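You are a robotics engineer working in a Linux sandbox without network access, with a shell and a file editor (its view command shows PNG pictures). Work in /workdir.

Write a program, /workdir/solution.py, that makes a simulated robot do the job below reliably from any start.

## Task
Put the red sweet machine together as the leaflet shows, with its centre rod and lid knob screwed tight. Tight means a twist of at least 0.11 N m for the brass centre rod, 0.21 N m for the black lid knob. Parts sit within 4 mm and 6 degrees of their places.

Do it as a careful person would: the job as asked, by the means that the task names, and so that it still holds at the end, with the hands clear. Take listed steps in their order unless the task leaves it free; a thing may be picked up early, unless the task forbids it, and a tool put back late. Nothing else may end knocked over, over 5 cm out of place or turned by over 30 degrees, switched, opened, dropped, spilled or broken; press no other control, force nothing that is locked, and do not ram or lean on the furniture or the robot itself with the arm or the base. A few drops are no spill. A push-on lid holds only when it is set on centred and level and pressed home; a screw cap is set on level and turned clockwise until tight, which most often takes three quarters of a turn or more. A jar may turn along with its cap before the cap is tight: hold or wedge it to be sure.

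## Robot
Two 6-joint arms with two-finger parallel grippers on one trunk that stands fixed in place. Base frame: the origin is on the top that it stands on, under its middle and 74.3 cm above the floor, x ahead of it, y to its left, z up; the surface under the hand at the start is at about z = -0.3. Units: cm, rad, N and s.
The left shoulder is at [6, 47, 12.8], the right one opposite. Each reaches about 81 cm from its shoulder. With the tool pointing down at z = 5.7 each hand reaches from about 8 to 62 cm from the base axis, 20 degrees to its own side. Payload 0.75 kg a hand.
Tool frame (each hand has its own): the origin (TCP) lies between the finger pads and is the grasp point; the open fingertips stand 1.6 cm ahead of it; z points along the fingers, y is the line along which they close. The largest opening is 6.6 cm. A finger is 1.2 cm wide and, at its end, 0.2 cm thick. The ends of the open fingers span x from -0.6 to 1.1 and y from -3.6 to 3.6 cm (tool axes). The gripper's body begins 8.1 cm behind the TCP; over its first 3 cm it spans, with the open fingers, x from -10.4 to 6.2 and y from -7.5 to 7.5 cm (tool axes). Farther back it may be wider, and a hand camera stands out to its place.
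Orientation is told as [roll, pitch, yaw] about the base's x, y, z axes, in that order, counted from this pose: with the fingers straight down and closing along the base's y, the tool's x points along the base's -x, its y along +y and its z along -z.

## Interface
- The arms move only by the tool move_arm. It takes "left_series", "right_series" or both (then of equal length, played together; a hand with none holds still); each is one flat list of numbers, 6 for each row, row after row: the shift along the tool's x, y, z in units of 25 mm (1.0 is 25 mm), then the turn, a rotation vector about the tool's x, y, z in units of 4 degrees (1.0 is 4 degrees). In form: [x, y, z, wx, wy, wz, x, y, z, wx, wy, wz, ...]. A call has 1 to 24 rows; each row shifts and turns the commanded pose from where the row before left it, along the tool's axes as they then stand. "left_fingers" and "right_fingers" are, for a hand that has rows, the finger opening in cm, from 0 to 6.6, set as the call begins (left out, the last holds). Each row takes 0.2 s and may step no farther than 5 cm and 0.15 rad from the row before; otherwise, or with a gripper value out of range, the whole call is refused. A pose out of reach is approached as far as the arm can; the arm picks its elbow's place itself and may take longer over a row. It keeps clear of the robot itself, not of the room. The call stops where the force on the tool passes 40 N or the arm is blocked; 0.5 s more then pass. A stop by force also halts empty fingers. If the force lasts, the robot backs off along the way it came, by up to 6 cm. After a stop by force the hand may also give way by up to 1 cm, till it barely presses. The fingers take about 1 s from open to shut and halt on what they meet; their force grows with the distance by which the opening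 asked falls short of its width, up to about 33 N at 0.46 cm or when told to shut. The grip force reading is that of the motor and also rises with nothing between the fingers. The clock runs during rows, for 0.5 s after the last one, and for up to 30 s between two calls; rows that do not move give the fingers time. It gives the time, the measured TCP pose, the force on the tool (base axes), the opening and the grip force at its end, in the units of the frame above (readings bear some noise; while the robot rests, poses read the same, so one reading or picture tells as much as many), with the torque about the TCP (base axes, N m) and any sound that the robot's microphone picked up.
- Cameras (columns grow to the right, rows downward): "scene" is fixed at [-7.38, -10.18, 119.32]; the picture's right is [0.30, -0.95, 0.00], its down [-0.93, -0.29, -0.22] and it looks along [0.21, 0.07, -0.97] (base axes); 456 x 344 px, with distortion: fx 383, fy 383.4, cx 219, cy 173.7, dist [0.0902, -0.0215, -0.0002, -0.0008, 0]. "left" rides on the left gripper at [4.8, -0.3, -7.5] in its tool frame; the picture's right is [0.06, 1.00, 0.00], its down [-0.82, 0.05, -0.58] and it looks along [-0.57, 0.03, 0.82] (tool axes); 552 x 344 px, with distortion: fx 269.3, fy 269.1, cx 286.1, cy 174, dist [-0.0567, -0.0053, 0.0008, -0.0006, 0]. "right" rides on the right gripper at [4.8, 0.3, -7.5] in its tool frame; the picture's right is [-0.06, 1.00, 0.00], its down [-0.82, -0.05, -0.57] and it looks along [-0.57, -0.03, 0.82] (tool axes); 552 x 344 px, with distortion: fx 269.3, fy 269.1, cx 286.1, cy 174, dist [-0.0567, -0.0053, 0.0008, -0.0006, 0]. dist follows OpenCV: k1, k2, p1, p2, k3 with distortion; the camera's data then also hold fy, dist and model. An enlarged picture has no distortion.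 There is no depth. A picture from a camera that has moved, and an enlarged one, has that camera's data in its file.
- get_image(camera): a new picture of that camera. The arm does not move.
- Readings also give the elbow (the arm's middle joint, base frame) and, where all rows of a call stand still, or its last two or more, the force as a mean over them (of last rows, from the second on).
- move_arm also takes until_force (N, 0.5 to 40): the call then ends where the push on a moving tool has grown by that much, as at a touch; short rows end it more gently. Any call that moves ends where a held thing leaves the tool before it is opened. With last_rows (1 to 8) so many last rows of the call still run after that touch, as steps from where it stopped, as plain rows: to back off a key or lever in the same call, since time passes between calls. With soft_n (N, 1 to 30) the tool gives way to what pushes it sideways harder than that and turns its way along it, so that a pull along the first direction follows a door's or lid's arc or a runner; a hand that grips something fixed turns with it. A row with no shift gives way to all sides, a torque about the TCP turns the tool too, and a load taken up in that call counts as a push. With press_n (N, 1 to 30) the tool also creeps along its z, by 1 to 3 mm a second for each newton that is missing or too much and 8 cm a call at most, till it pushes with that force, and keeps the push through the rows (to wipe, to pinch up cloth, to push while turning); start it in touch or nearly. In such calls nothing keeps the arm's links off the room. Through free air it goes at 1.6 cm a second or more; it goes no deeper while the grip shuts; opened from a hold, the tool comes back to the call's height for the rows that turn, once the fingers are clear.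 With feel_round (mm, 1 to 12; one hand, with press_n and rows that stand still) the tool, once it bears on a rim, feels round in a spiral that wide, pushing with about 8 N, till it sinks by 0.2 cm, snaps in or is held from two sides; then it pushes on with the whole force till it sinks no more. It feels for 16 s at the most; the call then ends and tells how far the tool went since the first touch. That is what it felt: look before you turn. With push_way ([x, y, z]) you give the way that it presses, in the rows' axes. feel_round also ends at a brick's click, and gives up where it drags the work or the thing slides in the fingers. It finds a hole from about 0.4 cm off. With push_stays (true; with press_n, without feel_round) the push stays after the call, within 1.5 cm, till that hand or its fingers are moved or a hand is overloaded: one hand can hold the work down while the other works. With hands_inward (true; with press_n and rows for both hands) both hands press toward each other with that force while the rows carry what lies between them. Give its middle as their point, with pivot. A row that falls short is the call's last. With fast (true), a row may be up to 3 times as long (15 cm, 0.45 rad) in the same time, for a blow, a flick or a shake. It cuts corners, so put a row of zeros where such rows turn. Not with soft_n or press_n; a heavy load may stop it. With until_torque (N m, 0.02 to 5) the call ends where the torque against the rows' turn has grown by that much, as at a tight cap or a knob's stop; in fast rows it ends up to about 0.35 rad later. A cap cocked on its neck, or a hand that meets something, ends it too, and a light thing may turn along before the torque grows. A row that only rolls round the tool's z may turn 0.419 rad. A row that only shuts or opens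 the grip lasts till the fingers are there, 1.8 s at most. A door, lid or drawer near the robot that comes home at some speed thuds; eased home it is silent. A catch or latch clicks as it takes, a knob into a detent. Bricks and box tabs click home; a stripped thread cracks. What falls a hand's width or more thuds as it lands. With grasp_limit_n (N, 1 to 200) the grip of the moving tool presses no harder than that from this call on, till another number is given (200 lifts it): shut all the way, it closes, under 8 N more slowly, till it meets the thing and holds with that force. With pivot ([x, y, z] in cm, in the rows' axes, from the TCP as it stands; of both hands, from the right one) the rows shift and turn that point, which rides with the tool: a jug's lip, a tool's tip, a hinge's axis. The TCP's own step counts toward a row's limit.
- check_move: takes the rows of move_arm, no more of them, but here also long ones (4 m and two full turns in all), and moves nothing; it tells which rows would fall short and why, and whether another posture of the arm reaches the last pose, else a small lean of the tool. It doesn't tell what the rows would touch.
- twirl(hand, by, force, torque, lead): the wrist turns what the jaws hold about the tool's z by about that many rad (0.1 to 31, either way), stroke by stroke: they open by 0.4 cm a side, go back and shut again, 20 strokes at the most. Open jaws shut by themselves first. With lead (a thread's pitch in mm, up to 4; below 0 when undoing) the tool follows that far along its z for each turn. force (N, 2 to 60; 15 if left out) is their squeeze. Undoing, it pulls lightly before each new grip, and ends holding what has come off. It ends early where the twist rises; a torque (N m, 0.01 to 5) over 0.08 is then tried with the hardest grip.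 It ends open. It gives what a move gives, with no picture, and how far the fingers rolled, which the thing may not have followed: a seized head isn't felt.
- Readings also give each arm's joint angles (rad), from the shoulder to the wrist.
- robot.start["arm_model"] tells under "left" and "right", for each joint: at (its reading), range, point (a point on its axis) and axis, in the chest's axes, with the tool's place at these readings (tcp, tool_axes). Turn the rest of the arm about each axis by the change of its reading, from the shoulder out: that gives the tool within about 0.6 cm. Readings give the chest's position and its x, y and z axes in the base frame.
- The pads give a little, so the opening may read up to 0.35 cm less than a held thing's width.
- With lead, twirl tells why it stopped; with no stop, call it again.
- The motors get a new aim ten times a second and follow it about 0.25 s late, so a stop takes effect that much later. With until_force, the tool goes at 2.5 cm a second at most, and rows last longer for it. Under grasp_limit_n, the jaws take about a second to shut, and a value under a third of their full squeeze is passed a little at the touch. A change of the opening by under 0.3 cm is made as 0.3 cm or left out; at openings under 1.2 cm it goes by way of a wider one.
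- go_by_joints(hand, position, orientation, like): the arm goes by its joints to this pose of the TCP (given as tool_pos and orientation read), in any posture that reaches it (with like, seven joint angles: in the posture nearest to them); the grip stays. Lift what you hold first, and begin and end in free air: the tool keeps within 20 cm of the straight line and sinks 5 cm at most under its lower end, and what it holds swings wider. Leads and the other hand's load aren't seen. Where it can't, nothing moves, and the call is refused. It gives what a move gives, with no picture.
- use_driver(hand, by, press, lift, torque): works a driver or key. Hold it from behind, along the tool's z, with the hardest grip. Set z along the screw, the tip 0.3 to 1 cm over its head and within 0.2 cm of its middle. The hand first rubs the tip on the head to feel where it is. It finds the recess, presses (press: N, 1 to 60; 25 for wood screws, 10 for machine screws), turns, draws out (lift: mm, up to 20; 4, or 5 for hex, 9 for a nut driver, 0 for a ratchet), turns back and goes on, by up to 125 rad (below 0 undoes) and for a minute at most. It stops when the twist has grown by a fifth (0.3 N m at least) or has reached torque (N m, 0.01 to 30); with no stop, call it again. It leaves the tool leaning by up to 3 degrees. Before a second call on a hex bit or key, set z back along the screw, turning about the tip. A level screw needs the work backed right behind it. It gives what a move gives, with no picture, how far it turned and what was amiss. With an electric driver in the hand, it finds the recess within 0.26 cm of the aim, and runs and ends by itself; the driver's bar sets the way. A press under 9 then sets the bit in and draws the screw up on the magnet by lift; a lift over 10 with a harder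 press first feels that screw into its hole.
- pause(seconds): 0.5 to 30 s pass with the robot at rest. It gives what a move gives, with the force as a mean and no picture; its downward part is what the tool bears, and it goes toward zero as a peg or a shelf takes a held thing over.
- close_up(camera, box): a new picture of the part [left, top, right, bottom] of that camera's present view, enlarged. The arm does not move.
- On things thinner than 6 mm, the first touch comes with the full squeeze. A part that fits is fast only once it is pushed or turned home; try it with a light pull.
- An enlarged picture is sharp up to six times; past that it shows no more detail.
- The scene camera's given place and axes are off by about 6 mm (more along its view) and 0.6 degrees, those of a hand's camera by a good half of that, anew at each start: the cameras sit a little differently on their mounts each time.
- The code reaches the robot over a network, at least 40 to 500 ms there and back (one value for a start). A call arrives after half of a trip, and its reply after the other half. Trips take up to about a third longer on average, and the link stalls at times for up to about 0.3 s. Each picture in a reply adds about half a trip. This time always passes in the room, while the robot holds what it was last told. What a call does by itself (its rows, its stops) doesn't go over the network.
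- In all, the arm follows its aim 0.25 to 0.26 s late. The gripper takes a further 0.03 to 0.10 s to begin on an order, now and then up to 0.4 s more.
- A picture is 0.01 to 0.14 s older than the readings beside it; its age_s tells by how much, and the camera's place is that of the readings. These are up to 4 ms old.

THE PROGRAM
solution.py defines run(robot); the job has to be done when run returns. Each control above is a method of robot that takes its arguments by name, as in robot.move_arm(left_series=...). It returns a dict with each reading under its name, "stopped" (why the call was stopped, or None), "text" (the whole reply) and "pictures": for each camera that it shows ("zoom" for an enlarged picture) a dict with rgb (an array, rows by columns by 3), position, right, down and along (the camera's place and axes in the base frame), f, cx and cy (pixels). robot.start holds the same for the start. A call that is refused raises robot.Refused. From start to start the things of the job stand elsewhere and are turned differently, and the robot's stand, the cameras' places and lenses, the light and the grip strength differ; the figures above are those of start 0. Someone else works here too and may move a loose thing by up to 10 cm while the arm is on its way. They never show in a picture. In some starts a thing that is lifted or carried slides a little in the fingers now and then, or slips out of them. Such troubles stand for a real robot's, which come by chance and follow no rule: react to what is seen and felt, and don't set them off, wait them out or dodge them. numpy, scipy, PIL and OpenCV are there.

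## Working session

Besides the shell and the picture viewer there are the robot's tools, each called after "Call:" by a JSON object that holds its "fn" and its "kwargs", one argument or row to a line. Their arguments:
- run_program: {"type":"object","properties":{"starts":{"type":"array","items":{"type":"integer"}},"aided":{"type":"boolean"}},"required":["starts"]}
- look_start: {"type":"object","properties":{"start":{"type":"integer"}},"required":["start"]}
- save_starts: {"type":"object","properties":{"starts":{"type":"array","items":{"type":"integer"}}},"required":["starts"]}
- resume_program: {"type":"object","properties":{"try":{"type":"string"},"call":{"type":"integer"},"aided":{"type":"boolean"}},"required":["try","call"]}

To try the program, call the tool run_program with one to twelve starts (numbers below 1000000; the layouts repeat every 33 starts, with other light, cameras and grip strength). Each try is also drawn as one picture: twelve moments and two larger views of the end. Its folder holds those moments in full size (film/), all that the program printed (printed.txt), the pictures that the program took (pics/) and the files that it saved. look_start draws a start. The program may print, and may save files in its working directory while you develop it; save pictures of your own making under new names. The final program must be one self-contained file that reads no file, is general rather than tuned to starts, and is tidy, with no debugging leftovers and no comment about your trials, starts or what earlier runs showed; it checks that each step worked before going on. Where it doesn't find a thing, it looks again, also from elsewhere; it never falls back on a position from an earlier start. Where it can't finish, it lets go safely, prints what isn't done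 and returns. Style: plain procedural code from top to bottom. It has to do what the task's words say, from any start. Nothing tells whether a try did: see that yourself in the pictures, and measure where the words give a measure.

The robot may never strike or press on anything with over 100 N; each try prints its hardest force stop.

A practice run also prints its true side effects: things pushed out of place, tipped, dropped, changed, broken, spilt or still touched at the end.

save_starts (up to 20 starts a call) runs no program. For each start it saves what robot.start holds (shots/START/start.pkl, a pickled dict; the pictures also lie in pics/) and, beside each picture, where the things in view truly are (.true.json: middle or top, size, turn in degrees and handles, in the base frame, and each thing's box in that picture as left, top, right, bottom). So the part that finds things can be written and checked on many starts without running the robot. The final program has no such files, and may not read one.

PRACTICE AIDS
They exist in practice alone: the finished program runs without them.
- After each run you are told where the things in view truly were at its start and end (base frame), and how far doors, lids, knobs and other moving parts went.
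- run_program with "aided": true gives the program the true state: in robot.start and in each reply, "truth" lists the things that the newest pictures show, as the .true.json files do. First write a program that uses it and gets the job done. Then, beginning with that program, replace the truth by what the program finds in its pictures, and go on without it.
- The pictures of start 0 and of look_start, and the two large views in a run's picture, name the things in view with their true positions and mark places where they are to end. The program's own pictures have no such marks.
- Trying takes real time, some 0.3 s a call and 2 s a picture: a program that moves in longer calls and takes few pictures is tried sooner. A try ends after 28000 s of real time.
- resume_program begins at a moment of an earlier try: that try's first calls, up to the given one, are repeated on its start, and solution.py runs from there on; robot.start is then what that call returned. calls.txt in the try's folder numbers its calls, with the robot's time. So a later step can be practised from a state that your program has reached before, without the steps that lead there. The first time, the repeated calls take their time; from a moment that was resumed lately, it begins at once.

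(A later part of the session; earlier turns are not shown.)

```bash
cd /workdir; sed -n 861,1260p solution.py
```

```text
    lens = SCENE["lens"] if camera == "scene" else ARM[camera]["lens"]
    return dict(lens, camera=camera, pose=pose, blocks=(apply(inv(pose), centres[beyond]), radii[beyond] + 0.2))


def make_view(camera, picture):
    tone = cv2.GaussianBlur(16 * np.sqrt(picture["rgb"].astype(np.float32) + 4), (0, 0), 0.8)
    return dict(sight(camera), **lens_of(picture), tone=tone)


def project(view, points):
    local = apply(inv(view["pose"]), points)
    flat = local[..., :2] / np.maximum(local[..., 2:], 1e-3)
    if view["dist"].any():
        k1, k2, p1, p2, _ = view["dist"]
        square = np.minimum((flat ** 2).sum(-1, keepdims=True), 2.5)
        flat = flat * (1 + k1 * square + k2 * square ** 2 + 2 * np.clip(flat, -2, 2) @ [[p2], [p1]]) + square * (p2, p1)
    return flat * view["focal"] + view["centre"]


def photograph(robot, camera, points=None, margin=1.0):
    """A picture, enlarged on these points if any are given."""
    if points is None:
        return make_view(camera, take_readings(robot.get_image(camera=camera))["pictures"][camera])
    whole = sight(camera)
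    pixels = project(whole, points)
    inside = in_picture(whole, pixels)
    if not inside.any():
        return photograph(robot, camera)
    rim = margin * whole["focal"] / np.linalg.norm(points[inside] - whole["pose"][:3, 3], axis=1).mean()
    low, high = pixels[inside].min(0) - rim, pixels[inside].max(0) + rim
    half = np.maximum((high - low) / 2, whole["size"] / 12)
    corners = np.clip([(low + high) / 2 - half, (low + high) / 2 + half], 0, whole["size"])
    reply = robot.close_up(camera=camera, box=[int(value) for value in corners.ravel()])
    return make_view(camera, take_readings(reply)["pictures"]["zoom"])


def in_picture(view, pixels):
    return ((pixels > 3) & (pixels < view["size"] - 4)).all(-1)


def stroke(a, b, pitch=0.5, radius=0.0):
    """Edge samples along a line: rows of point, direction and the signed radius of a rod whose contour is meant."""
    a, b = np.array(a, float), np.array(b, float)
    count = int(np.linalg.norm(b - a) / pitch) + 2
    points = a + (b - a) * (np.arange(count)[:, None] + 0.75) / (count + 0.5)
    return np.hstack([points, np.tile(np.r_[unit(b - a), radius], (count, 1))])


def contours(a, b, radius):
    return np.vstack([stroke(a, b, 0.4, side * radius) for side in (-1, 1)])


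def outline(corners, z, pitch=0.5):
    return np.vstack([stroke((*corners[i - 1], z), (*corners[i], z), pitch) for i in range(len(corners))])


def rectangle(half_x, half_y, z, x=0.0, y=0.0, pitch=0.5):
    return outline([(x + i * half_x, y + j * half_y) for i, j in CORNERS], z, pitch)


def uprights(corners, bottom, top, pitch=0.5):
    return np.vstack([stroke((x, y, bottom), (x, y, top), pitch) for x, y in corners])


def cage(half_x, half_y, bottom, top, pitch=0.5):
    return np.vstack([rectangle(half_x, half_y, bottom, pitch=pitch), rectangle(half_x, half_y, top, pitch=pitch),
                      uprights(np.multiply(CORNERS, (half_x, half_y)), bottom, top, pitch)])


def ring(radius, z, x=0.0, y=0.0):
    a = circle(int(16 + 10 * radius))
    return np.c_[x + radius * np.cos(a), y + radius * np.sin(a), z + 0 * a, -np.sin(a), np.cos(a), 0 * a, 0 * a]


def moved_edges(T, edges):
    return np.hstack([apply(T, edges[:, :3]), edges[:, 3:6] @ T[:3, :3].T, edges[:, 6:]])


def all_round(edges, count):
    return np.vstack([moved_edges(turn(z=angle), edges) for angle in circle(count)])


POST_PROFILE = [apply(turn(z=angle), (x, y, 0))[:2] for angle in circle(4)
                for x, y in ((0.8, -0.25), (0.4, -0.25), (0.4, 0.25), (0.8, 0.25), (0.8, 0.8))]
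YELLOW_BAR_TOPS = (0.8, PANE_HEIGHT - 0.2)
EDGES = {
    "body": [rectangle(6.7, 6.7, DECK, pitch=0.8), rectangle(3.9, 3.9, DECK, pitch=0.7), ring(0.3, SPINDLE_TOP),
             all_round(rectangle(0.83, 0.83, DECK, SOCKET, SOCKET), 4),
             uprights(np.multiply(CORNERS, 6.7), 2, DECK, 1)],
    "front": [rectangle(7.8, 9.5, z, y=-1.7, pitch=1) for z in (0, 1.2)]
             + [rectangle(3, 2, 3, y=-8.8), uprights([(-3.6, -7.9), (3.6, -7.9)], 5, 9.45)],
    "coin plate": [cage(2.95, 0.29, 0, 5.5, 0.4)],
    "wheel": [ring(3.75, 1), ring(3.75, 0), ring(1.19, 2.4), ring(0.55, 2.4), all_round(ring(1, 1, 2.5), 3)],
    "stirrer": [ring(1.19, 1.4), ring(0.55, 1.4), ring(1.19, 0),
                all_round(contours((1.2, 0, 0.25), (3.3, 0, 0.25), 0.26), 4)],
    "rod": [ring(1.08, 0), ring(1.08, 1.5), ring(0.98, 5.5), ring(0.98, 8.3), ring(0.3, 12)],
    "post": [outline(POST_PROFILE, POST_LENGTH), outline(POST_PROFILE, 0),
             uprights(np.multiply(CORNERS, 0.8), 0, POST_LENGTH),
             all_round(uprights([(0.8, -0.25), (0.8, 0.25)], 0, POST_LENGTH, 1), 4)],
    "pane": [cage(4.75, 0.15, 0, PANE_HEIGHT)] + [cage(4.15, 0.16, top - 0.6, top) for top in YELLOW_BAR_TOPS],
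    "lid": [cage(6.6, 6.6, 0, 1.2, 0.7), ring(1.8, 2.8), ring(0.68, 2.8)],
    "knob": [ring(1.56, 1.75), ring(1.56, 0.05)],
    "post rack": [cage(6, 10, 0, 2, 1)],
    "pane rack": [cage(6.2, 10, 0, 2.6, 1)],
    "leaflet": [moved_edges(shift(0, -2.2, 13.4) @ turn(x=np.pi / 3), rectangle(21, 15.1, 0, pitch=1.5))],
}
EDGES = {kind: np.vstack(edges + [contours((x, y, z - half), (x, y, z + half), radius)
                                  for x, y, z, radius, _, half, is_round in SHAPE[kind] if is_round])
         for kind, edges in EDGES.items()}


def hidden_by(kind, T, points, eye, grow):
    """Which points a shape, grown by that much, hides from the eye."""
    solids, back = SHAPE[kind], inv(T)
    origin = apply(back, eye) - solids[:, :3]
    ray = ((points - eye) @ back[:3, :3].T)[:, None] + 1e-9
    half = solids[:, 3:6] + grow
    first, second = (-half - origin) / ray, (half - origin) / ray
    enter, leave = np.minimum(first, second).max(2), np.maximum(first, second).min(2)
    a, b = (ray[..., :2] ** 2).sum(2), (ray[..., :2] * origin[:, :2]).sum(2)
    spread = np.sqrt(np.maximum(b * b - a * ((origin[:, :2] ** 2).sum(1) - half[:, 0] ** 2), 0))
    enter = np.where(solids[:, 6], np.maximum(enter, (-b - spread) / a), enter)
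    leave = np.where(solids[:, 6], np.minimum(leave, (-b + spread) / a), leave)
    return (np.maximum(enter, 0) < np.minimum(leave, 1)).any(1)


def in_sight(view, points, ignore=()):
    """Which points lie in the picture with no arm or opaque thing in front of them."""
    seen = in_picture(view, project(view, points))
    local = apply(inv(view["pose"]), points[seen])
    centres, radii = view["blocks"]
    along = unit(local) @ centres.T
    near = (centres ** 2).sum(1) - along ** 2 < radii ** 2
    seen[seen] = ~(near & (along > 0) & (along < np.linalg.norm(local, axis=1)[:, None] + 0.2)).any(1)
    eye = view["pose"][:3, 3]
    rays = unit(points[seen] - eye)
    for name, thing in THING.items() if len(rays) else ():
        kind = thing["kind"]
        if name not in ignore and kind not in ("pane", "clutter") and thing["pose"] is not None:
            T, (middle, radius) = pose_of(name), BOUNDS[kind]
            way = apply(T, middle) - eye
            if way @ way - max((rays @ way).max(), 0) ** 2 < radius ** 2:
                seen[seen] = ~hidden_by(kind, T, points[seen], eye, 0.05)
    return seen


def facing_edges(kind, T, eye):
    """The edges and contours of a shape at pose T that the shape itself doesn't hide from the eye."""
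    edges = moved_edges(T, EDGES[kind])
    points, ways, radii = edges[:, :3], edges[:, 3:6], edges[:, 6:]
    side = np.cross(ways, eye - points)
    distance = np.linalg.norm(side, axis=1, keepdims=True)
    across = distance[:, 0] > np.maximum(0.14 * np.linalg.norm(eye - points, axis=1), np.abs(radii[:, 0]))
    sine = np.clip(radii / (distance + 1e-9), -1, 1)
    points += radii * (np.sqrt(1 - sine ** 2) * unit(side) + sine * np.cross(unit(side), ways))
    seen_through = (kind == "pane") & np.isin(EDGES[kind][:, 2], YELLOW_BAR_TOPS)  # a bar shows its far upper edge
    return edges[across & (hidden_by(kind, T, points, eye, -0.01) == seen_through)]


def visible_edges(view, name, T):
    """Points, pixels and picture normals of the edges of a thing at pose T that this view shows."""
    edges = facing_edges(kind_of(name), T, view["pose"][:3, 3])
    edges = edges[in_sight(view, edges[:, :3], (name,))]
    pixels = project(view, edges[:, :3])
    along = unit(project(view, edges[:, :3] + 0.01 * edges[:, 3:6]) - pixels)
    return edges[:, :3], pixels, along[:, ::-1] * (-1, 1)


def pixels_per_cm(view, point):
    return view["focal"][0] / np.maximum(apply(inv(view["pose"]), point)[..., 2], 3)


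def nearest_edges(view, pixels, normals, span):
    """Along each normal: the offset of the likeliest edge within span pixels, and whether there is one."""
    offsets = np.arange(-span - 1, span + 1.01, 0.5)
    grid = (pixels[:, None] + normals[:, None] * offsets[:, None]).astype(np.float32)
    profile = cv2.remap(view["tone"], grid[..., 0], grid[..., 1], cv2.INTER_LINEAR, borderMode=cv2.BORDER_REPLICATE)
    slope = np.linalg.norm(profile[:, 2:] - profile[:, :-2], axis=2)
    before, here, after, offsets = slope[:, :-2], slope[:, 1:-1], slope[:, 2:], offsets[2:-2]
    merit = np.minimum(here, 10 + 0.1 * here) * np.exp(-0.85 * (offsets / span) ** 2)
    merit *= (here >= before) & (here > after) & (here > 3)
    best = (np.arange(len(pixels)), merit.argmax(1))
    fine = (after - before)[best] / np.maximum((2 * here - before - after)[best], 1e-6)
    return offsets[best[1]] + 0.25 * np.clip(fine, -1, 1), merit[best] > 0


def refine(name, T, views, spread, about=None, span=0.4):
    """Fit a thing's pose to the edges in the views.

    spread: how far it may plausibly shift and turn, in the frame about (by default level, at its middle).
    Returns the pose, the share and the number of its visible edge samples that fit, and the fit's information matrix.
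    """
    centre = apply(T, middle_of(kind_of(name)))
    about = frame(centre) if about is None else about
    prior = np.diag(1 / np.maximum(spread, 1e-5) ** 2)
    change, start = np.zeros(6), inv(about) @ T
    for width in span * np.array([1, 0.7, 0.45, 0.3, 0.2, 0.15]):
        rows, misses, scales, total = [np.zeros((0, 6))], [[]], [[]], 0
        for view in views:
            points, pixels, normals = visible_edges(view, name, T)
            if len(points):
                search = max(width * pixels_per_cm(view, centre), 2.5)
                offsets, found = nearest_edges(view, pixels, normals, search)
                local = apply(inv(view["pose"]), points)
                pull = np.c_[normals, -(normals * local[:, :2]).sum(1) / local[:, 2]] * view["focal"][0] / local[:, 2:]
                pull = pull @ (inv(about) @ view["pose"])[:3, :3].T
                rows.append(np.c_[pull, np.cross(apply(inv(about), points) - change[:3], pull)][found])
                misses.append(offsets[found])
                scales.append(np.full(found.sum(), max(search / 4, 0.02 * pixels_per_cm(view, centre))))
                total += len(points)
        rows, misses, scales = np.vstack(rows), np.concatenate(misses), np.concatenate(scales)
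        step = np.zeros(6)
        for blur in (2, 1.5, 1, 1, 1):
            weights = 0.3 / ((blur * scales) ** 2 + (misses - rows @ step) ** 2)
            information = rows.T @ (rows * weights[:, None])
            step = np.linalg.solve(information + prior, rows.T @ (weights * misses) - prior @ change)
        change += step
        T = about @ twist(change) @ start
    count = int((np.abs(misses - rows @ step) < 1.6 * scales).sum())
    return dict(pose=T, share=count / max(total, 1), count=count, information=information)


def refine_around(name, T, views, spread, about=None):
    """Refine from T and from a little aside of it, since a fit may cling to a neighbouring edge."""
    starts = [T] + [shift(0.22 * np.cos(angle), 0.22 * np.sin(angle)) @ T for angle in circle(5)]
    fits = [refine(name, start, views, spread, about, 0.25) for start in starts]
    return max(fits, key=lambda fit: fit["share"] + 0.05 * (fit is fits[0]))


def edge_maps(view, radius):
    """For eight directions: how clearly, in per cent, an edge passes within radius pixels, less the clutter around."""
    radius = min((1, 2, 3, 4, 6, 8, 12), key=lambda step: abs(step - radius))
    if ("maps", radius) not in view:
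        tone = view["tone"] if radius < 3 else cv2.GaussianBlur(view["tone"], (0, 0), 1.0)
        dx, dy = cv2.Sobel(tone, -1, 1, 0, scale=1 / 8), cv2.Sobel(tone, -1, 0, 1, scale=1 / 8)
        slopes = [np.linalg.norm(dx * float(np.cos(a)) + dy * float(np.sin(a)), axis=2) for a in circle(16)[:8]]
        disc = cv2.getStructuringElement(cv2.MORPH_ELLIPSE, (2 * radius - 1,) * 2)
        maps = []
        for i in range(8):
            clear = np.maximum(slopes[i] - slopes[i - 4] - 0.7, 0)
            near = cv2.GaussianBlur(cv2.dilate(clear / (clear + 3), disc), (0, 0), 0.5 * radius)
            maps.append(near - 0.7 * cv2.blur(near, (8 * radius + 5,) * 2))
        view["maps", radius] = np.round(100 * np.array(maps)).astype(np.int8)
    return view["maps", radius]


def match(name, poses, shifts, views, pitch):
    """Of these poses, each tried with all shifts: the one whose edges the views show best, and its score."""
    best = (-1, poses[0])
    squares = (shifts ** 2).sum(1)
    for T in poses:
        score, count = np.zeros(len(shifts)), 0.2 * len(views) * len(EDGES[kind_of(name)])
        for view in views:
            points, _, normals = visible_edges(view, name, T)
            if len(points):
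                maps = edge_maps(view, 0.5 * pitch * pixels_per_cm(view, points.mean(0)))
                ways = np.round(np.arctan2(normals[:, 1], normals[:, 0]) * 8 / np.pi).astype(int) % 8
                pixels = np.clip(project(view, points + shifts[:, None]) + 0.5, 0, view["size"] - 1).astype(int)
                score += (maps[ways, pixels[..., 1], pixels[..., 0]] * in_picture(view, pixels)).sum(1)
                count += len(points)
        score *= (1 - 0.2 * squares / (squares.max() + 0.1)) / (100 * count)
        if score.max() > best[0]:
            best = (score.max(), frame(shifts[score.argmax()]) @ T)
    return best


def fit_resting(name, poses, views):
    """Fit a thing that rests within a centimetre of one of these poses."""
    lean = 0.04 if kind_of(name) in ("post", "pane", "coin plate") else 0.004
    T = match(name, poses, lattice(1.05, 1.05, 0, 0.15), views, 0.25)[1]
    return refine(name, T, views, (0.5, 0.5, 0.1, lean, lean, 0.1), span=0.3)


def fit_one_view(name, T, view):
    """Let a fitted pose take up the small errors of one view."""
    return refine_around(name, T, [view], (0.15, 0.15, 0.05, 0.004, 0.004, 0.01))


def viewpoints(hand, target, distances, count=1500):
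    """Postures in which the hand's camera has the target in the part of its picture that the fingers leave free."""
    eye, found = ARM[hand]["eye"], []
    for _ in range(count):
        yaw, tilt, roll, right, down = DICE.uniform((-np.pi, -1.3, -0.4, -0.5, -0.38), (np.pi, 0.4, 0.4, 0.5, -0.1))
        T = turn(z=yaw) @ turn(y=tilt) @ turn(x=roll) @ DOWN
        way = (T @ eye)[:3, :3] @ unit(np.array([right, down, 1])) * DICE.uniform(*distances)
        T = frame(target - way - (T @ eye)[:3, 3]) @ T
        q = reach(hand, T, 0.05) if T[0, 3] > -6 else None  # what is behind the stand isn't known
        if q is not None and q[2] > 0.6 and q[4] > 0.4 and abs(q[3]) < 1.7 and wrist_radius(q) > 11:
            found.append((q, -way))
    return found


def from_new_side(views, points, steepness):
    """A preference for near viewpoints of that steepness that see the points from another side than these views do."""
    sides = [unit(view["pose"][:3, 3] - points.mean(0)) for view in views]
    return lambda way: (2 * abs(unit(way)[2] - steepness) + np.linalg.norm(way) / 30
                        + sum(2.5 * max(0, unit(way) @ side - 0.4) for side in sides))


def go_and_see(robot, hand, points, distances, preference, ignore=()):
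    """Bring the hand's camera to where it sees the points. preference rates the vector from them to the camera."""
    def blocked(q):
        if clearance(hand, q, OPEN) < 3:
            return np.inf
        return 4 * (1 - in_sight(sight(hand, q), points[::len(points) // 60 + 1], ignore).mean())

    options = [(preference(way) + 0.08 * np.abs(q - ARM[hand]["q"]).max(), q)
               for q, way in viewpoints(hand, points.mean(0), distances)]
    for _ in range(5):
        best = cheapest(options, blocked)
        stops = best and route(hand, best[1])
        if stops or not best:
            break
        options = [option for option in options if np.abs(option[1] - best[1])[:3].max() > 0.3]
    if not stops:
        raise Trouble(f"the {hand} camera finds no place to look from")
    travel(robot, hand, best[1], stops)
    if ARM[hand]["width"] < OPEN - 0.4:
        set_fingers(robot, hand, OPEN, 1)


# ---------------------------------------------------------------- calibrating the arms and cameras on the body

SIGHTINGS = []  # hand, joint readings, the deck's pose in the camera, and the weight of that pose
NOMINAL = np.r_[np.zeros(14), 0.5, np.zeros(3)]
PLAY = np.array([0.018, 0.004, 0.014, 0.04, 0.04, 0.04] + [0.35] * 3 + [0.005] * 3 + [0.2, 0.2, 0.6] + [0.006] * 3)


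def wake(robot):
    """Take the first readings and the cameras' data."""
    start = robot.start
    for hand in HANDS:
        ARM[hand] = dict(held=None, calls=np.inf, trail=[], way=np.zeros(6), trim=np.zeros(6), drag=np.ones(6),
                         lens=lens_of(start["pictures"][hand]))
    take_readings(start)
    for hand, arm in ARM.items():
        arm["command"] = arm["q"]
        arm["mount"] = inv(SHOULDER[hand] @ chain(arm["q"])[0]) @ camera_pose(start["pictures"][hand])
        set_calibration(hand, NOMINAL)
    scene = start["pictures"]["scene"]
    SCENE.update(lens=lens_of(scene), pose=shift(z=NOMINAL[14]) @ camera_pose(scene))


def upright(x, y, yaw, z=0.0):
    return shift(x, y, z) @ turn(z=yaw)


def landmark():
    """The part by which the machine is made out, and the height of its flat top."""
    return ("lid", 1.2) if THING.get("lid", {}).get("fitted") else ("body", DECK)


def fit_machine(view, slack, swing):
    """The landmark's pose in one view, sought within slack and swing of where it should be. None if unclear."""
    name, top = landmark()
    T, jump = pose_of(name), np.eye(4)
    if slack:
        pitch = max(0.35, slack / 18)
        poses = [T @ shift(z=z) @ turn(z=yaw) for yaw, z, _ in lattice(swing, 0.05 * (slack > 2), 0, 0.05) * (1, 20, 0)]
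        jump = match(name, poses, lattice(slack, slack, 0, pitch), [view], 1.4 * pitch)[1] @ inv(T)
        view = dict(view, pose=inv(jump) @ view["pose"])  # moving the camera instead keeps the machine's parts together
        T = refine(name, T, [view], [1] * 3 + [0.05] * 3, T @ shift(z=top), 0.7)["pose"]
    spread = [0.5] * 3 + [0.02] * 3 if slack else (0.2, 0.2, 0.1, 0.003, 0.003, 0.01)
    fit = refine(name, T, [view], spread, T @ shift(z=top), 0.33)
    return dict(fit, pose=jump @ fit["pose"]) if fit["share"] > 0.6 and fit["count"] > 40 else None


def note_sighting(hand, view, fit):
    covariance = np.linalg.inv(fit["information"] + 1e-3 * np.eye(6)) + np.diag([0.03] * 3 + [0.0017] * 3) ** 2
    weight = np.linalg.cholesky(np.linalg.inv(covariance)).T
    SIGHTINGS.append((hand, ARM[hand]["q"], inv(view["pose"]) @ fit["pose"] @ shift(z=DECK), weight))


def solve_calibration():
    """Fit both arms' errors and the body's place to all sightings. Returns how far each sighting is off, in sigmas."""
    def misses(values):
        rows = []
        for hand, errors in zip(HANDS, values[:36].reshape(2, 18)):
            set_calibration(hand, NOMINAL + PLAY * errors)
        for hand, q, seen, weight in SIGHTINGS:
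            off = inv(tool(hand, q) @ ARM[hand]["eye"] @ seen) @ upright(*values[36:], DECK)
            rows.append(weight @ np.r_[off[:3, 3], off[2, 1], off[0, 2], off[1, 0]])
        return np.array(rows)

    def costs(values):
        rows = misses(values)
        return np.r_[(rows / (1 + (rows ** 2).sum(1, keepdims=True) / 25) ** 0.3).ravel(), values[:36],
                     0.01 * (values[36:] - guess[36:])]

    stand = (*pose_of("body")[:2, 3], yaw_of(pose_of("body")))
    guess = np.concatenate([(ARM[hand]["calibration"] - NOMINAL) / PLAY for hand in HANDS] + [stand])
    values = least_squares(costs, guess, x_scale="jac", max_nfev=25, ftol=1e-5).x
    move_body(upright(*values[36:]))
    return np.sqrt((misses(values) ** 2).mean(1))


def move_body(T):
    """Put the body at T, with all that has been fitted to it."""
    change = T @ inv(THING["body"]["pose"])
    for name, thing in THING.items():
```

```bash
cd /workdir; sed -n 1261,1650p solution.py
```

```text
        if name == "body" or thing.get("fitted"):
            thing["pose"] = change @ thing["pose"]


def deck_points():
    name, top = landmark()
    return apply(pose_of(name), lattice(6, 6, 0, 3) + (0, 0, top + 0.1))


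def machine_view(robot, hand, name, slack=2):
    """An enlarged picture of a part, its camera placed by what it sees of the machine. None if that is unclear.

    Where the machine is plainly seen to have been pushed aside, by slack at most, its pose follows.
    """
    mark, top = landmark()
    wide = photograph(robot, hand, points_of(mark), max(1.5, 0.8 * slack))
    fit = fit_machine(wide, 0, 0)
    if slack and (not fit or fit["share"] < 0.7):
        wider = fit_machine(wide, slack, 0.4 if slack < 5 else 0.75)
        if wider and wider["share"] > 0.72 and wider["count"] > max(70, 1.1 * fit["count"] if fit else 0):
            fit = wider
    if not fit:
        return None
    seen, old = fit["pose"] @ shift(z=top), pose_of(mark) @ shift(z=top)
    distance, angle = apart(seen, old)
    if slack and (distance > 0.35 or angle > 0.025) and fit["share"] > 0.72 and fit["count"] > 70:
        move_body(upright(*seen[:2, 3], yaw_of(seen)) @ inv(upright(*old[:2, 3], yaw_of(old))) @ pose_of("body"))
    view = wide if name == mark else photograph(robot, hand, points_of(name), 2)
    return dict(view, pose=pose_of(mark) @ inv(fit["pose"]) @ view["pose"])


def calibrate(robot, hand, wanted=8):
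    """Look at the body from postures that differ as much as can be, and fit the arm's errors to what is seen.

    Returns whether the body was made out often enough.
    """
    def merit(q):
        if not good:
            return unit(sight(hand, q)["pose"][:3, 3] - deck_points().mean(0))[2]
        return min(np.linalg.norm((q - old) * (2, 1.5, 1.5, 1, 1, 0.5)) for old in tried)

    tried, good = [], 0
    park(robot, OTHER[hand])
    while good < wanted and len(tried) < 3 * good + 5:
        slack = (4.5, 4.5, 3, 1.5, 0.7)[min(good, 4)] if SIGHTINGS else 9
        options = viewpoints(hand, deck_points().mean(0), (20 if good else 28, 42), 2500)
        postures = sorted((q for q, way in options if unit(way)[2] > 0.55), key=merit, reverse=True)
        tried.append(next((q for q in postures if clearance(hand, q) > 4.5
                           and in_sight(sight(hand, q), deck_points(), ("body",)).mean() > 0.9), PARKED))
        travel(robot, hand, tried[-1])
        view = photograph(robot, hand, deck_points(), 1.5 + slack)
        fit = fit_machine(view, slack, 0.03 * slack if SIGHTINGS else np.pi / 4)
        if fit and fit["count"] > 100:
            note_sighting(hand, view, fit)
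            good = sum(off < 3 for off, sighting in zip(solve_calibration(), SIGHTINGS) if sighting[0] == hand)
    return good >= wanted - 2


# ---------------------------------------------------------------- finding things on the table

TABLE = (np.array([26, -4, 0]), 32, 56)  # an area: its middle and half sizes
# The seats of the parts in their racks, for either turn of the rack.
RACKS = {"post": [shift(x, y, 0.6) for x in (-3.5, 3.5) for y in (-7.2, -0.5, 0.5, 7.2)],
         "pane": [shift(0, y, 0.6) for y in (-7.7, -2.7, 2.7, 7.7)]}
LARGEST_FIRST = ("leaflet", "post rack", "post", "pane rack", "pane",
                 "lid", "wheel", "rod", "coin plate", "stirrer", "knob")


def survey(robot, area, count):
    """Pictures from high above, count from each free hand, that show an area from several sides."""
    spots = lattice(*area[1:], 0, 3) + area[0] + (0, 0, 1)
    views, need = [], np.ones(len(spots))

    def shown(view):
        way = view["pose"][:3, 3] - spots
        return in_sight(view, spots) * np.clip((70 - np.linalg.norm(way, axis=1)) / 30, 0, 1) * (unit(way)[:, 2] > 0.5)

    def gain(option):
        _, view, share = option
        own_side = np.clip(0.6 + spots[:, 1] / SHOULDER[view["camera"]][1, 3], 0.2, 1)
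        return share @ (need * own_side) * min([1] + [apart(view["pose"], old["pose"])[0] / 15 for old in views])

    for hand in [hand for hand in HANDS if not ARM[hand]["held"]]:
        park(robot, OTHER[hand])
        postures = [q for spot in DICE.choice(spots, 80) for q, way in viewpoints(hand, spot, (32, 48), 50)
                    if unit(way)[2] > 0.6 and clearance(hand, q) > 4]
        options = [(q, view, shown(view)) for q in postures for view in [sight(hand, q)]]
        for _ in range(count if options else 0):
            travel(robot, hand, max(options, key=gain)[0])
            views.append(photograph(robot, hand, spots, 5))
            need *= 1 - 0.55 * shown(views[-1])
    return views


def red_heaps(views):
    """The two spots of the table over which the views show the most red, in a bulk like the body's."""
    spots = lattice(*TABLE[1:], 0, 1.5) + TABLE[0]
    bulk = np.array([(4.5 * np.cos(angle), 4.5 * np.sin(angle), z) for angle in circle(5) for z in (2, 6, 10)])
    points = (spots[:, None] + bulk).reshape(-1, 3)
    seen, red = np.zeros((2, len(points)))
    for view in views:
        shown = in_sight(view, points)
        columns, rows = project(view, points[shown]).astype(int).T
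        colours = view["tone"][rows, columns]
        red[shown] += np.clip((colours[:, 0] / colours[:, 1:].max(1) - 1.2) / 0.15, 0, 1)
        seen += shown
    score = red.reshape(len(spots), -1).sum(1) / (seen.reshape(len(spots), -1).sum(1) + 8)
    first = spots[score > 0.9 * score.max() - 1e-9]
    first = first[np.linalg.norm(first - spots[score.argmax()], axis=1) < 6].mean(0)
    return first, spots[np.argmax(score * (np.linalg.norm(spots - first, axis=1) > 15))]


def busy_blocks(views, area, fringe):
    """The middles of an area's 5 cm squares within fringe of where most views show edges of no known thing."""
    spots = lattice(*area[1:], 0, 1) + area[0] + (0, 0, 0.8)
    seen, busy = np.zeros((2, len(spots)))
    for view in views:
        shown = in_sight(view, spots)
        columns, rows = project(view, spots[shown]).astype(int).T
        rough = np.linalg.norm(cv2.morphologyEx(view["tone"], cv2.MORPH_GRADIENT, np.ones((3, 3))), axis=2)
        plain = np.uint8(rough < max(11, 3 * np.median(np.r_[0, rough[rows, columns]])))
        to_edge = cv2.distanceTransform(plain, cv2.DIST_L2, 3)[rows, columns]
        busy[shown] += to_edge < 0.9 * pixels_per_cm(view, spots[shown])
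        seen += shown
    busy = np.uint8((busy > 0.7 * seen) & (free_space(spots, ("clutter",)) > 0.7))
    cores = cv2.erode(busy.reshape(2 * area[2] + 1, -1), np.ones((3, 3)), borderValue=0)
    return 5 * np.unique(np.round(spots[cv2.dilate(cores, np.ones((2 * fringe + 1,) * 2)).ravel() > 0] / 5), axis=0)


def stances(kind, rest, pitch):
    """A resting pose, centred on the origin and turned in steps that shift its rim by pitch."""
    step = pitch / radius_of(kind, rest)
    alike = 1 if rest[2, 2] < 0.99 else SEAT[kind][2] if kind in SEAT else 2
    yaws = np.arange(-0.6, 0.6, step) - np.pi / 2 if kind == "leaflet" else np.arange(0, 2 * np.pi / alike, step)
    return [turn(z=yaw) @ frame(apply(rest, middle_of(kind)) * (-1, -1, 0)) @ rest for yaw in yaws]


def table_guesses(name, views, area, rests):
    """(score, pose) of the best match in each part of the area that may hold the thing."""
    kind, found = kind_of(name), []
    pitch, fringe = (1.0, 3) if BOUNDS[kind][1] > 8 else (0.5, 0)
    poses = [T for rest in rests for T in stances(kind, rest, 1.8 * pitch)]
    for block in lattice(10, 30, 0, 5) + (62, 0, 0) if kind == "leaflet" else busy_blocks(views, area, fringe):
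        spots = lattice(3, 3, 0, pitch) + block + (0, 0, 1.1)
        spots = spots[free_space(spots, ("clutter",)) > 1]
        if len(spots):
            clearest = sorted(views, key=lambda view: -in_sight(view, spots).sum() * pixels_per_cm(view, block))[:5]
            shifts = (spots - block) * (1, 1, 0)
            found.append(match(name, [frame(block) @ T for T in poses], shifts, clearest, 1.3 * pitch))
    return found


def vacant(kind, seats):
    """The seats that no part of this kind is known to fill."""
    filled = [pose_of(name) for name, thing in THING.items() if thing["kind"] == kind and thing["pose"] is not None]
    return [T for T in seats if all(apart(T, other)[0] > 2 for other in filled)]


def seat_guesses(name, views, seats):
    return [(match(name, [T], lattice(0.8, 0.8, 0, 0.4), views, 0.7)[0], T) for T in vacant(kind_of(name), seats)]


def likeliest(kind, found, count):
    """The best of these (score, pose) that lie apart from each other."""
    kept, middle, gap = [], middle_of(kind), 0.9 if kind in RACKS else 2.9
    for score, T in sorted(found, key=lambda guess: -guess[0]):
        if all(np.linalg.norm(apply(T, middle) - apply(other, middle)) > gap for _, other in kept):
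            kept.append((score, T))
    return kept[:count]


def match_toppled(name, T, views, pitch):
    """(score, pose) for a toppled part within a few pitches of the pose T, however it has rolled."""
    middle = frame(middle_of(kind_of(name)))
    poses = [T @ middle @ turn(*lean) @ turn(z=roll / 4) @ inv(middle)
             for lean in lattice(2, 2, 0, 1) * pitch / 6 for roll in circle(6)]
    return match(name, poses, pitch * lattice(2, 2, 5, 1) @ T[:3, :3].T, views, 1.6 * pitch)


def toppled_guesses(name, views, last):
    """(score, pose) for a tall part that has toppled from its last pose, whatever it now leans or lies on."""
    kind, shifts = kind_of(name), lattice(3.6, 3.6, 1.2, 0.6)
    found = [match(name, [frame((*last[:2, 3], 1.5), rot(lean)) @ turn(z=yaw_of(last))], shifts, views, 0.9)
             for lean in lattice(1.8, 1.8, 0, 0.15) if np.linalg.norm(lean) < 1.85]
    found = [(score, T) for score, T in found if np.percentile(free_space(apply(T, SKIN[kind]), ("clutter",)), 25) > 0]
    return [match_toppled(name, T, views, 0.3) for _, T in likeliest(kind, found, 3)]


def askew_guesses(name, views, last):
    """(score, pose) for a squat part that has fallen from its last pose onto something, or onto its edge."""
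    kind, shifts = kind_of(name), lattice(4.2, 4.2, 1.4, 0.7)
    poses = [T for rest in RESTING[kind] for T in stances(kind, rest, 1.4)]
    found = [match(name, [frame((*last[:2, 3], 1.6), rot(lean)) @ T for T in poses], shifts, views, 1.0)
             for lean in lattice(2, 2, 0, 1) / BOUNDS[kind][1]]
    return [(score, refine(name, T, views, (0.6, 0.6, 0.6, 0.1, 0.1, 0.1), span=0.8)["pose"])
            for score, T in likeliest(kind, found, 1)]


def guesses(name, views, area):
    """Yields (score, pose) for where a thing may be: at or below its last place, in its rack, fallen, on the table."""
    def filling(T):
        scores = [score for score, _ in seat_guesses(content + " 1", views, [T @ seat for seat in RACKS[content]])]
        return sum(sorted(scores)[-4:]) / 4

    kind, last = kind_of(name), THING[name].get("last")
    rack, content = THING.get(kind + " rack", {}).get("pose"), kind.removesuffix(" rack")
    if last is not None:
        goals = [pose_of("body") @ nearest_goal(kind, place, last) for place in places(kind)] if kind in SEAT else []
        yield from seat_guesses(name, views, [last] + [T for T in goals if np.hypot(*(T - last)[:2, 3]) < 2])
    if rack is not None:
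        yield from likeliest(kind, seat_guesses(name, views, [rack @ seat for seat in RACKS[kind]]), 3)
    if kind in TALL:
        lasts = [thing["last"] for thing in THING.values() if thing["kind"] == kind and thing.get("last") is not None]
        yield from likeliest(kind, [guess for T in vacant(kind, lasts) for guess in toppled_guesses(name, views, T)], 2)
    if last is not None or kind not in RACKS:
        found = table_guesses(name, views, area, RESTING[kind][:1] if last is None else RESTING[kind])
        if content != kind:
            found = [(score + filling(T), T) for score, T in likeliest(kind, found, 10)]
        yield from likeliest(kind, found, 3)
    if kind in SEAT and kind not in TALL and last is not None:
        yield from askew_guesses(name, views, last)


def lacks_slot(name, views):
    """Whether the coin plate's front is in plain view, and has no dark slot near its top."""
    T, contrasts = pose_of(name), []
    beside_label = (-1.25, -1.1, -0.95, 0.95, 1.1, 1.25)
    points = apply(T, [[(x, -0.3, z) for x in beside_label] for z in np.linspace(4.3, 5.35, 22)])
    for view in views:
        eye = view["pose"][:3, 3]
        shown = np.all([in_sight(view, row, (name,)) & ~hidden_by(name, T, row, eye, 0) for row in points], axis=0)
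        if shown.any() and unit(points.mean((0, 1)) - eye) @ T[:3, 1] > 0.4:
            pixels = project(view, points[:, shown]).astype(np.float32)
            tone = cv2.remap(view["tone"], pixels[..., 0], pixels[..., 1], cv2.INTER_LINEAR).mean((1, 2))
            contrasts.append((np.minimum(tone[:-12], tone[12:]) / tone[6:-6]).max())
    return max(contrasts, default=np.inf) < 1.1


def confirm(robot, name, T):
    """Look closely, from two sides, whether a thing is near the pose T. If so, note where it is."""
    kind = kind_of(name)
    points, middle = apply(T, SKIN[kind]), frame(apply(T, middle_of(kind)))
    hand, views = free_hand(middle[:3, 3]), []
    park(robot, OTHER[hand])
    for _ in range(2):
        go_and_see(robot, hand, points, (22, 36 + BOUNDS[kind][1]), from_new_side(views, points, 0.8))
        views.append(photograph(robot, hand, points, 2))
    if kind in TALL and T[2, 2] < 0.99:
        T = match_toppled(name, T, views, 0.2)[1]
    yaws = np.linspace(-2.1, 2.1, 15) * (0.2 if kind in RACKS else 1) / radius_of(kind, T)
    if kind == "coin plate":  # it is nearly square
        yaws = np.r_[yaws, yaws + np.pi / 2]
    T = fit_resting(name, [middle @ turn(z=yaw) @ inv(middle) @ T for yaw in yaws], views)["pose"]
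    fits = [fit_one_view(name, T, view) for view in views]
    if min(fit["share"] for fit in fits) > 0.45 and sum(fit["share"] for fit in fits) > 1.1:
        THING[name].update(pose=T, lost=False)
        if kind == "coin plate" and lacks_slot(name, views):
            set_pose(name, T @ UPSIDE_DOWN)
    return not THING[name]["lost"]


def find_machine(robot):
    """Look for the machine in ever wider bounds around where it stood."""
    mark, views = landmark()[0], []
    for slack in (2, 12, 12, 16, 16):
        hand = free_hand(pose_of("body")[:3, 3] + DICE.uniform(-20, 20, 3))
        park(robot, OTHER[hand])
        go_and_see(robot, hand, deck_points(), (24 + slack / 2, 45), from_new_side(views, deck_points(), 0.8), (mark,))
        views.append(sight(hand))
        if machine_view(robot, hand, mark, slack):
            THING["body"]["lost"] = False
            return
    raise Trouble("the machine can't be found")


def lost_things():
    """Forget where the lost things were, and name them. A rack and its parts are lost together."""
    for kind in RACKS:
        loose = [thing for thing in THING.values() if thing["kind"].startswith(kind) and not thing.get("fitted")]
        if any(thing.get("lost") for thing in loose):
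            for thing in loose:
                thing["lost"] = True
    lost = [name for name, thing in THING.items() if thing.get("lost")]
    for name in lost:
        if THING[name]["pose"] is not None:
            THING[name].update(last=pose_of(name), pose=None)
    return lost


def find_lost_things(robot, views=None):
    """Search for lost things: in these views or where they last were, and then all over the table."""
    if THING["body"].get("lost") and SIGHTINGS:
        find_machine(robot)
    area = next(((np.round(points_of(name).mean(0) * (1, 1, 0)), 20, 20) for name, thing in THING.items()
                 if thing.get("lost") and thing["pose"] is not None), TABLE)
    THING["clutter"]["pose"] = np.eye(4)
    for _ in range(3):
        lost = lost_things()
        if lost:
            views = views or survey(robot, area, 7 if area is TABLE else 3)
            lost = [name for name in lost if not any(confirm(robot, name, T) for _, T in guesses(name, views, area))]
            views, area = None, TABLE
    THING["clutter"]["pose"] = None
    if lost:
        raise Trouble(f"the {lost[0]} can't be found")


def find_body(robot):
    """Find the body by its colour, and calibrate one arm on it. Returns that arm."""
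    views = [make_view(camera, picture) for camera, picture in robot.start["pictures"].items()]
    for count in (0, 3, 3):
        for hand in HANDS:
            park(robot, hand)
        views += [photograph(robot, "scene")] + (survey(robot, TABLE, count) if count else [])
        for spot in red_heaps(views):
            THING["body"]["pose"] = frame(spot)
            if calibrate(robot, free_hand(spot)):
                return free_hand(spot)
            THING["body"]["pose"] = None
            SIGHTINGS.clear()
    raise Trouble("the body can't be found")


def find_front(views):
    """The deck looks alike from four sides; the base plate, the rails and the tray tell which is the front."""
    turns = [pose_of("body") @ turn(z=angle) for angle in circle(4)]
    THING["body"]["kind"] = "front"
    scores = [match("body", [T], lattice(0.2, 0.2, 0, 0.2), views, 0.6)[0] for T in turns]
    THING["body"].update(kind="body", pose=turns[np.argmax(scores)])


def calibrate_arms(robot):
    SIGHTINGS.clear()
    THING.update({"room": dict(kind="room", pose=np.eye(4)), "body": dict(kind="body", pose=None),
                  "clutter": dict(kind="clutter", pose=np.eye(4)),
                  "tall clutter": dict(kind="clutter", pose=shift(58, 0, 13))})
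    if not calibrate(robot, OTHER[find_body(robot)]):
        raise Trouble("one of the cameras can't make out the body")
    return True


def find_parts(robot):
    views = survey(robot, TABLE, 7)
    find_front(views)
    for kind in LARGEST_FIRST:
        for name in [f"{kind} {number}" for number in (1, 2, 3, 4)] if kind in RACKS else [kind]:
            THING.setdefault(name, dict(kind=kind, pose=None, lost=True, tried=[], setbacks=0))
    find_lost_things(robot, views)
    del THING["tall clutter"]
    return True


# ---------------------------------------------------------------- measuring parts closely

def fit_held(name, views):
    """Fit a held part where it should be, and where it may have rolled or slid to. These have to fit clearly better."""
    T, pads = pose_of(name), tool(holder(name)) @ shift(z=1)
    rolled = [T @ turn(z=angle) for angle in np.linspace(-0.21, 0.21, 15)] if kind_of(name) in HUBBED else [T]
    swung = [pads @ turn(y=angle) @ inv(pads) @ T for angle in np.linspace(-0.3, 0.3, 25)]
    starts = (T, match(name, rolled, lattice(0.4, 0.4, 3 if kind_of(name) in TALL else 0.4, 0.2), views, 0.25)[1],
              match(name, swung, lattice(1.2, 0.2, 1.2, 0.2) @ pads[:3, :3].T, views, 0.25)[1])
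    first, *others = (refine(name, start, views, (0.2, 0.15, 0.2, 0.02, 0.04, 0.02), pads, 0.25) for start in starts)
    better = [fit for fit in others if fit["share"] > first["share"] + 0.05 and fit["count"] > first["count"]]
    return max(better, key=lambda fit: fit["share"], default=first)


def look_again(robot, hand, name, earlier):
    """Fit a part's pose to earlier views and a new one. The new one counts most: it shares the errors of the hand."""
    view = photograph(robot, hand, points_of(name), 1.8)
    views = earlier + [view]
    fit = fit_held(name, views) if holder(name) else fit_resting(name, [pose_of(name)], views)
    fit = fit_one_view(name, fit["pose"], view)
    if fit["share"] < 0.5 and not holder(name):
        THING["body" if THING[name].get("fitted") else name]["lost"] = True
        raise Trouble(f"the {name} isn't where it was")
    set_pose(name, fit["pose"])
    return views


def views_around(robot, hand, name):
    """Two pictures of a part at the machine, from different sides."""
    views, tried = [], []
    steepness = 0.5 if name == "lid" else 0.65  # the deck has to show under the lid
    for _ in range(5):
        points = np.vstack([points_of(name)[::len(SKIN[kind_of(name)]) // 30 + 1], deck_points()])
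        go_and_see(robot, hand, points, (20, 38), from_new_side(tried, points, steepness), (name, "body"))
        tried.append(sight(hand))
        stood = pose_of("body")
        view = machine_view(robot, hand, name)
        views = [dict(old, pose=pose_of("body") @ inv(stood) @ old["pose"]) for old in views] + [view] * bool(view)
```

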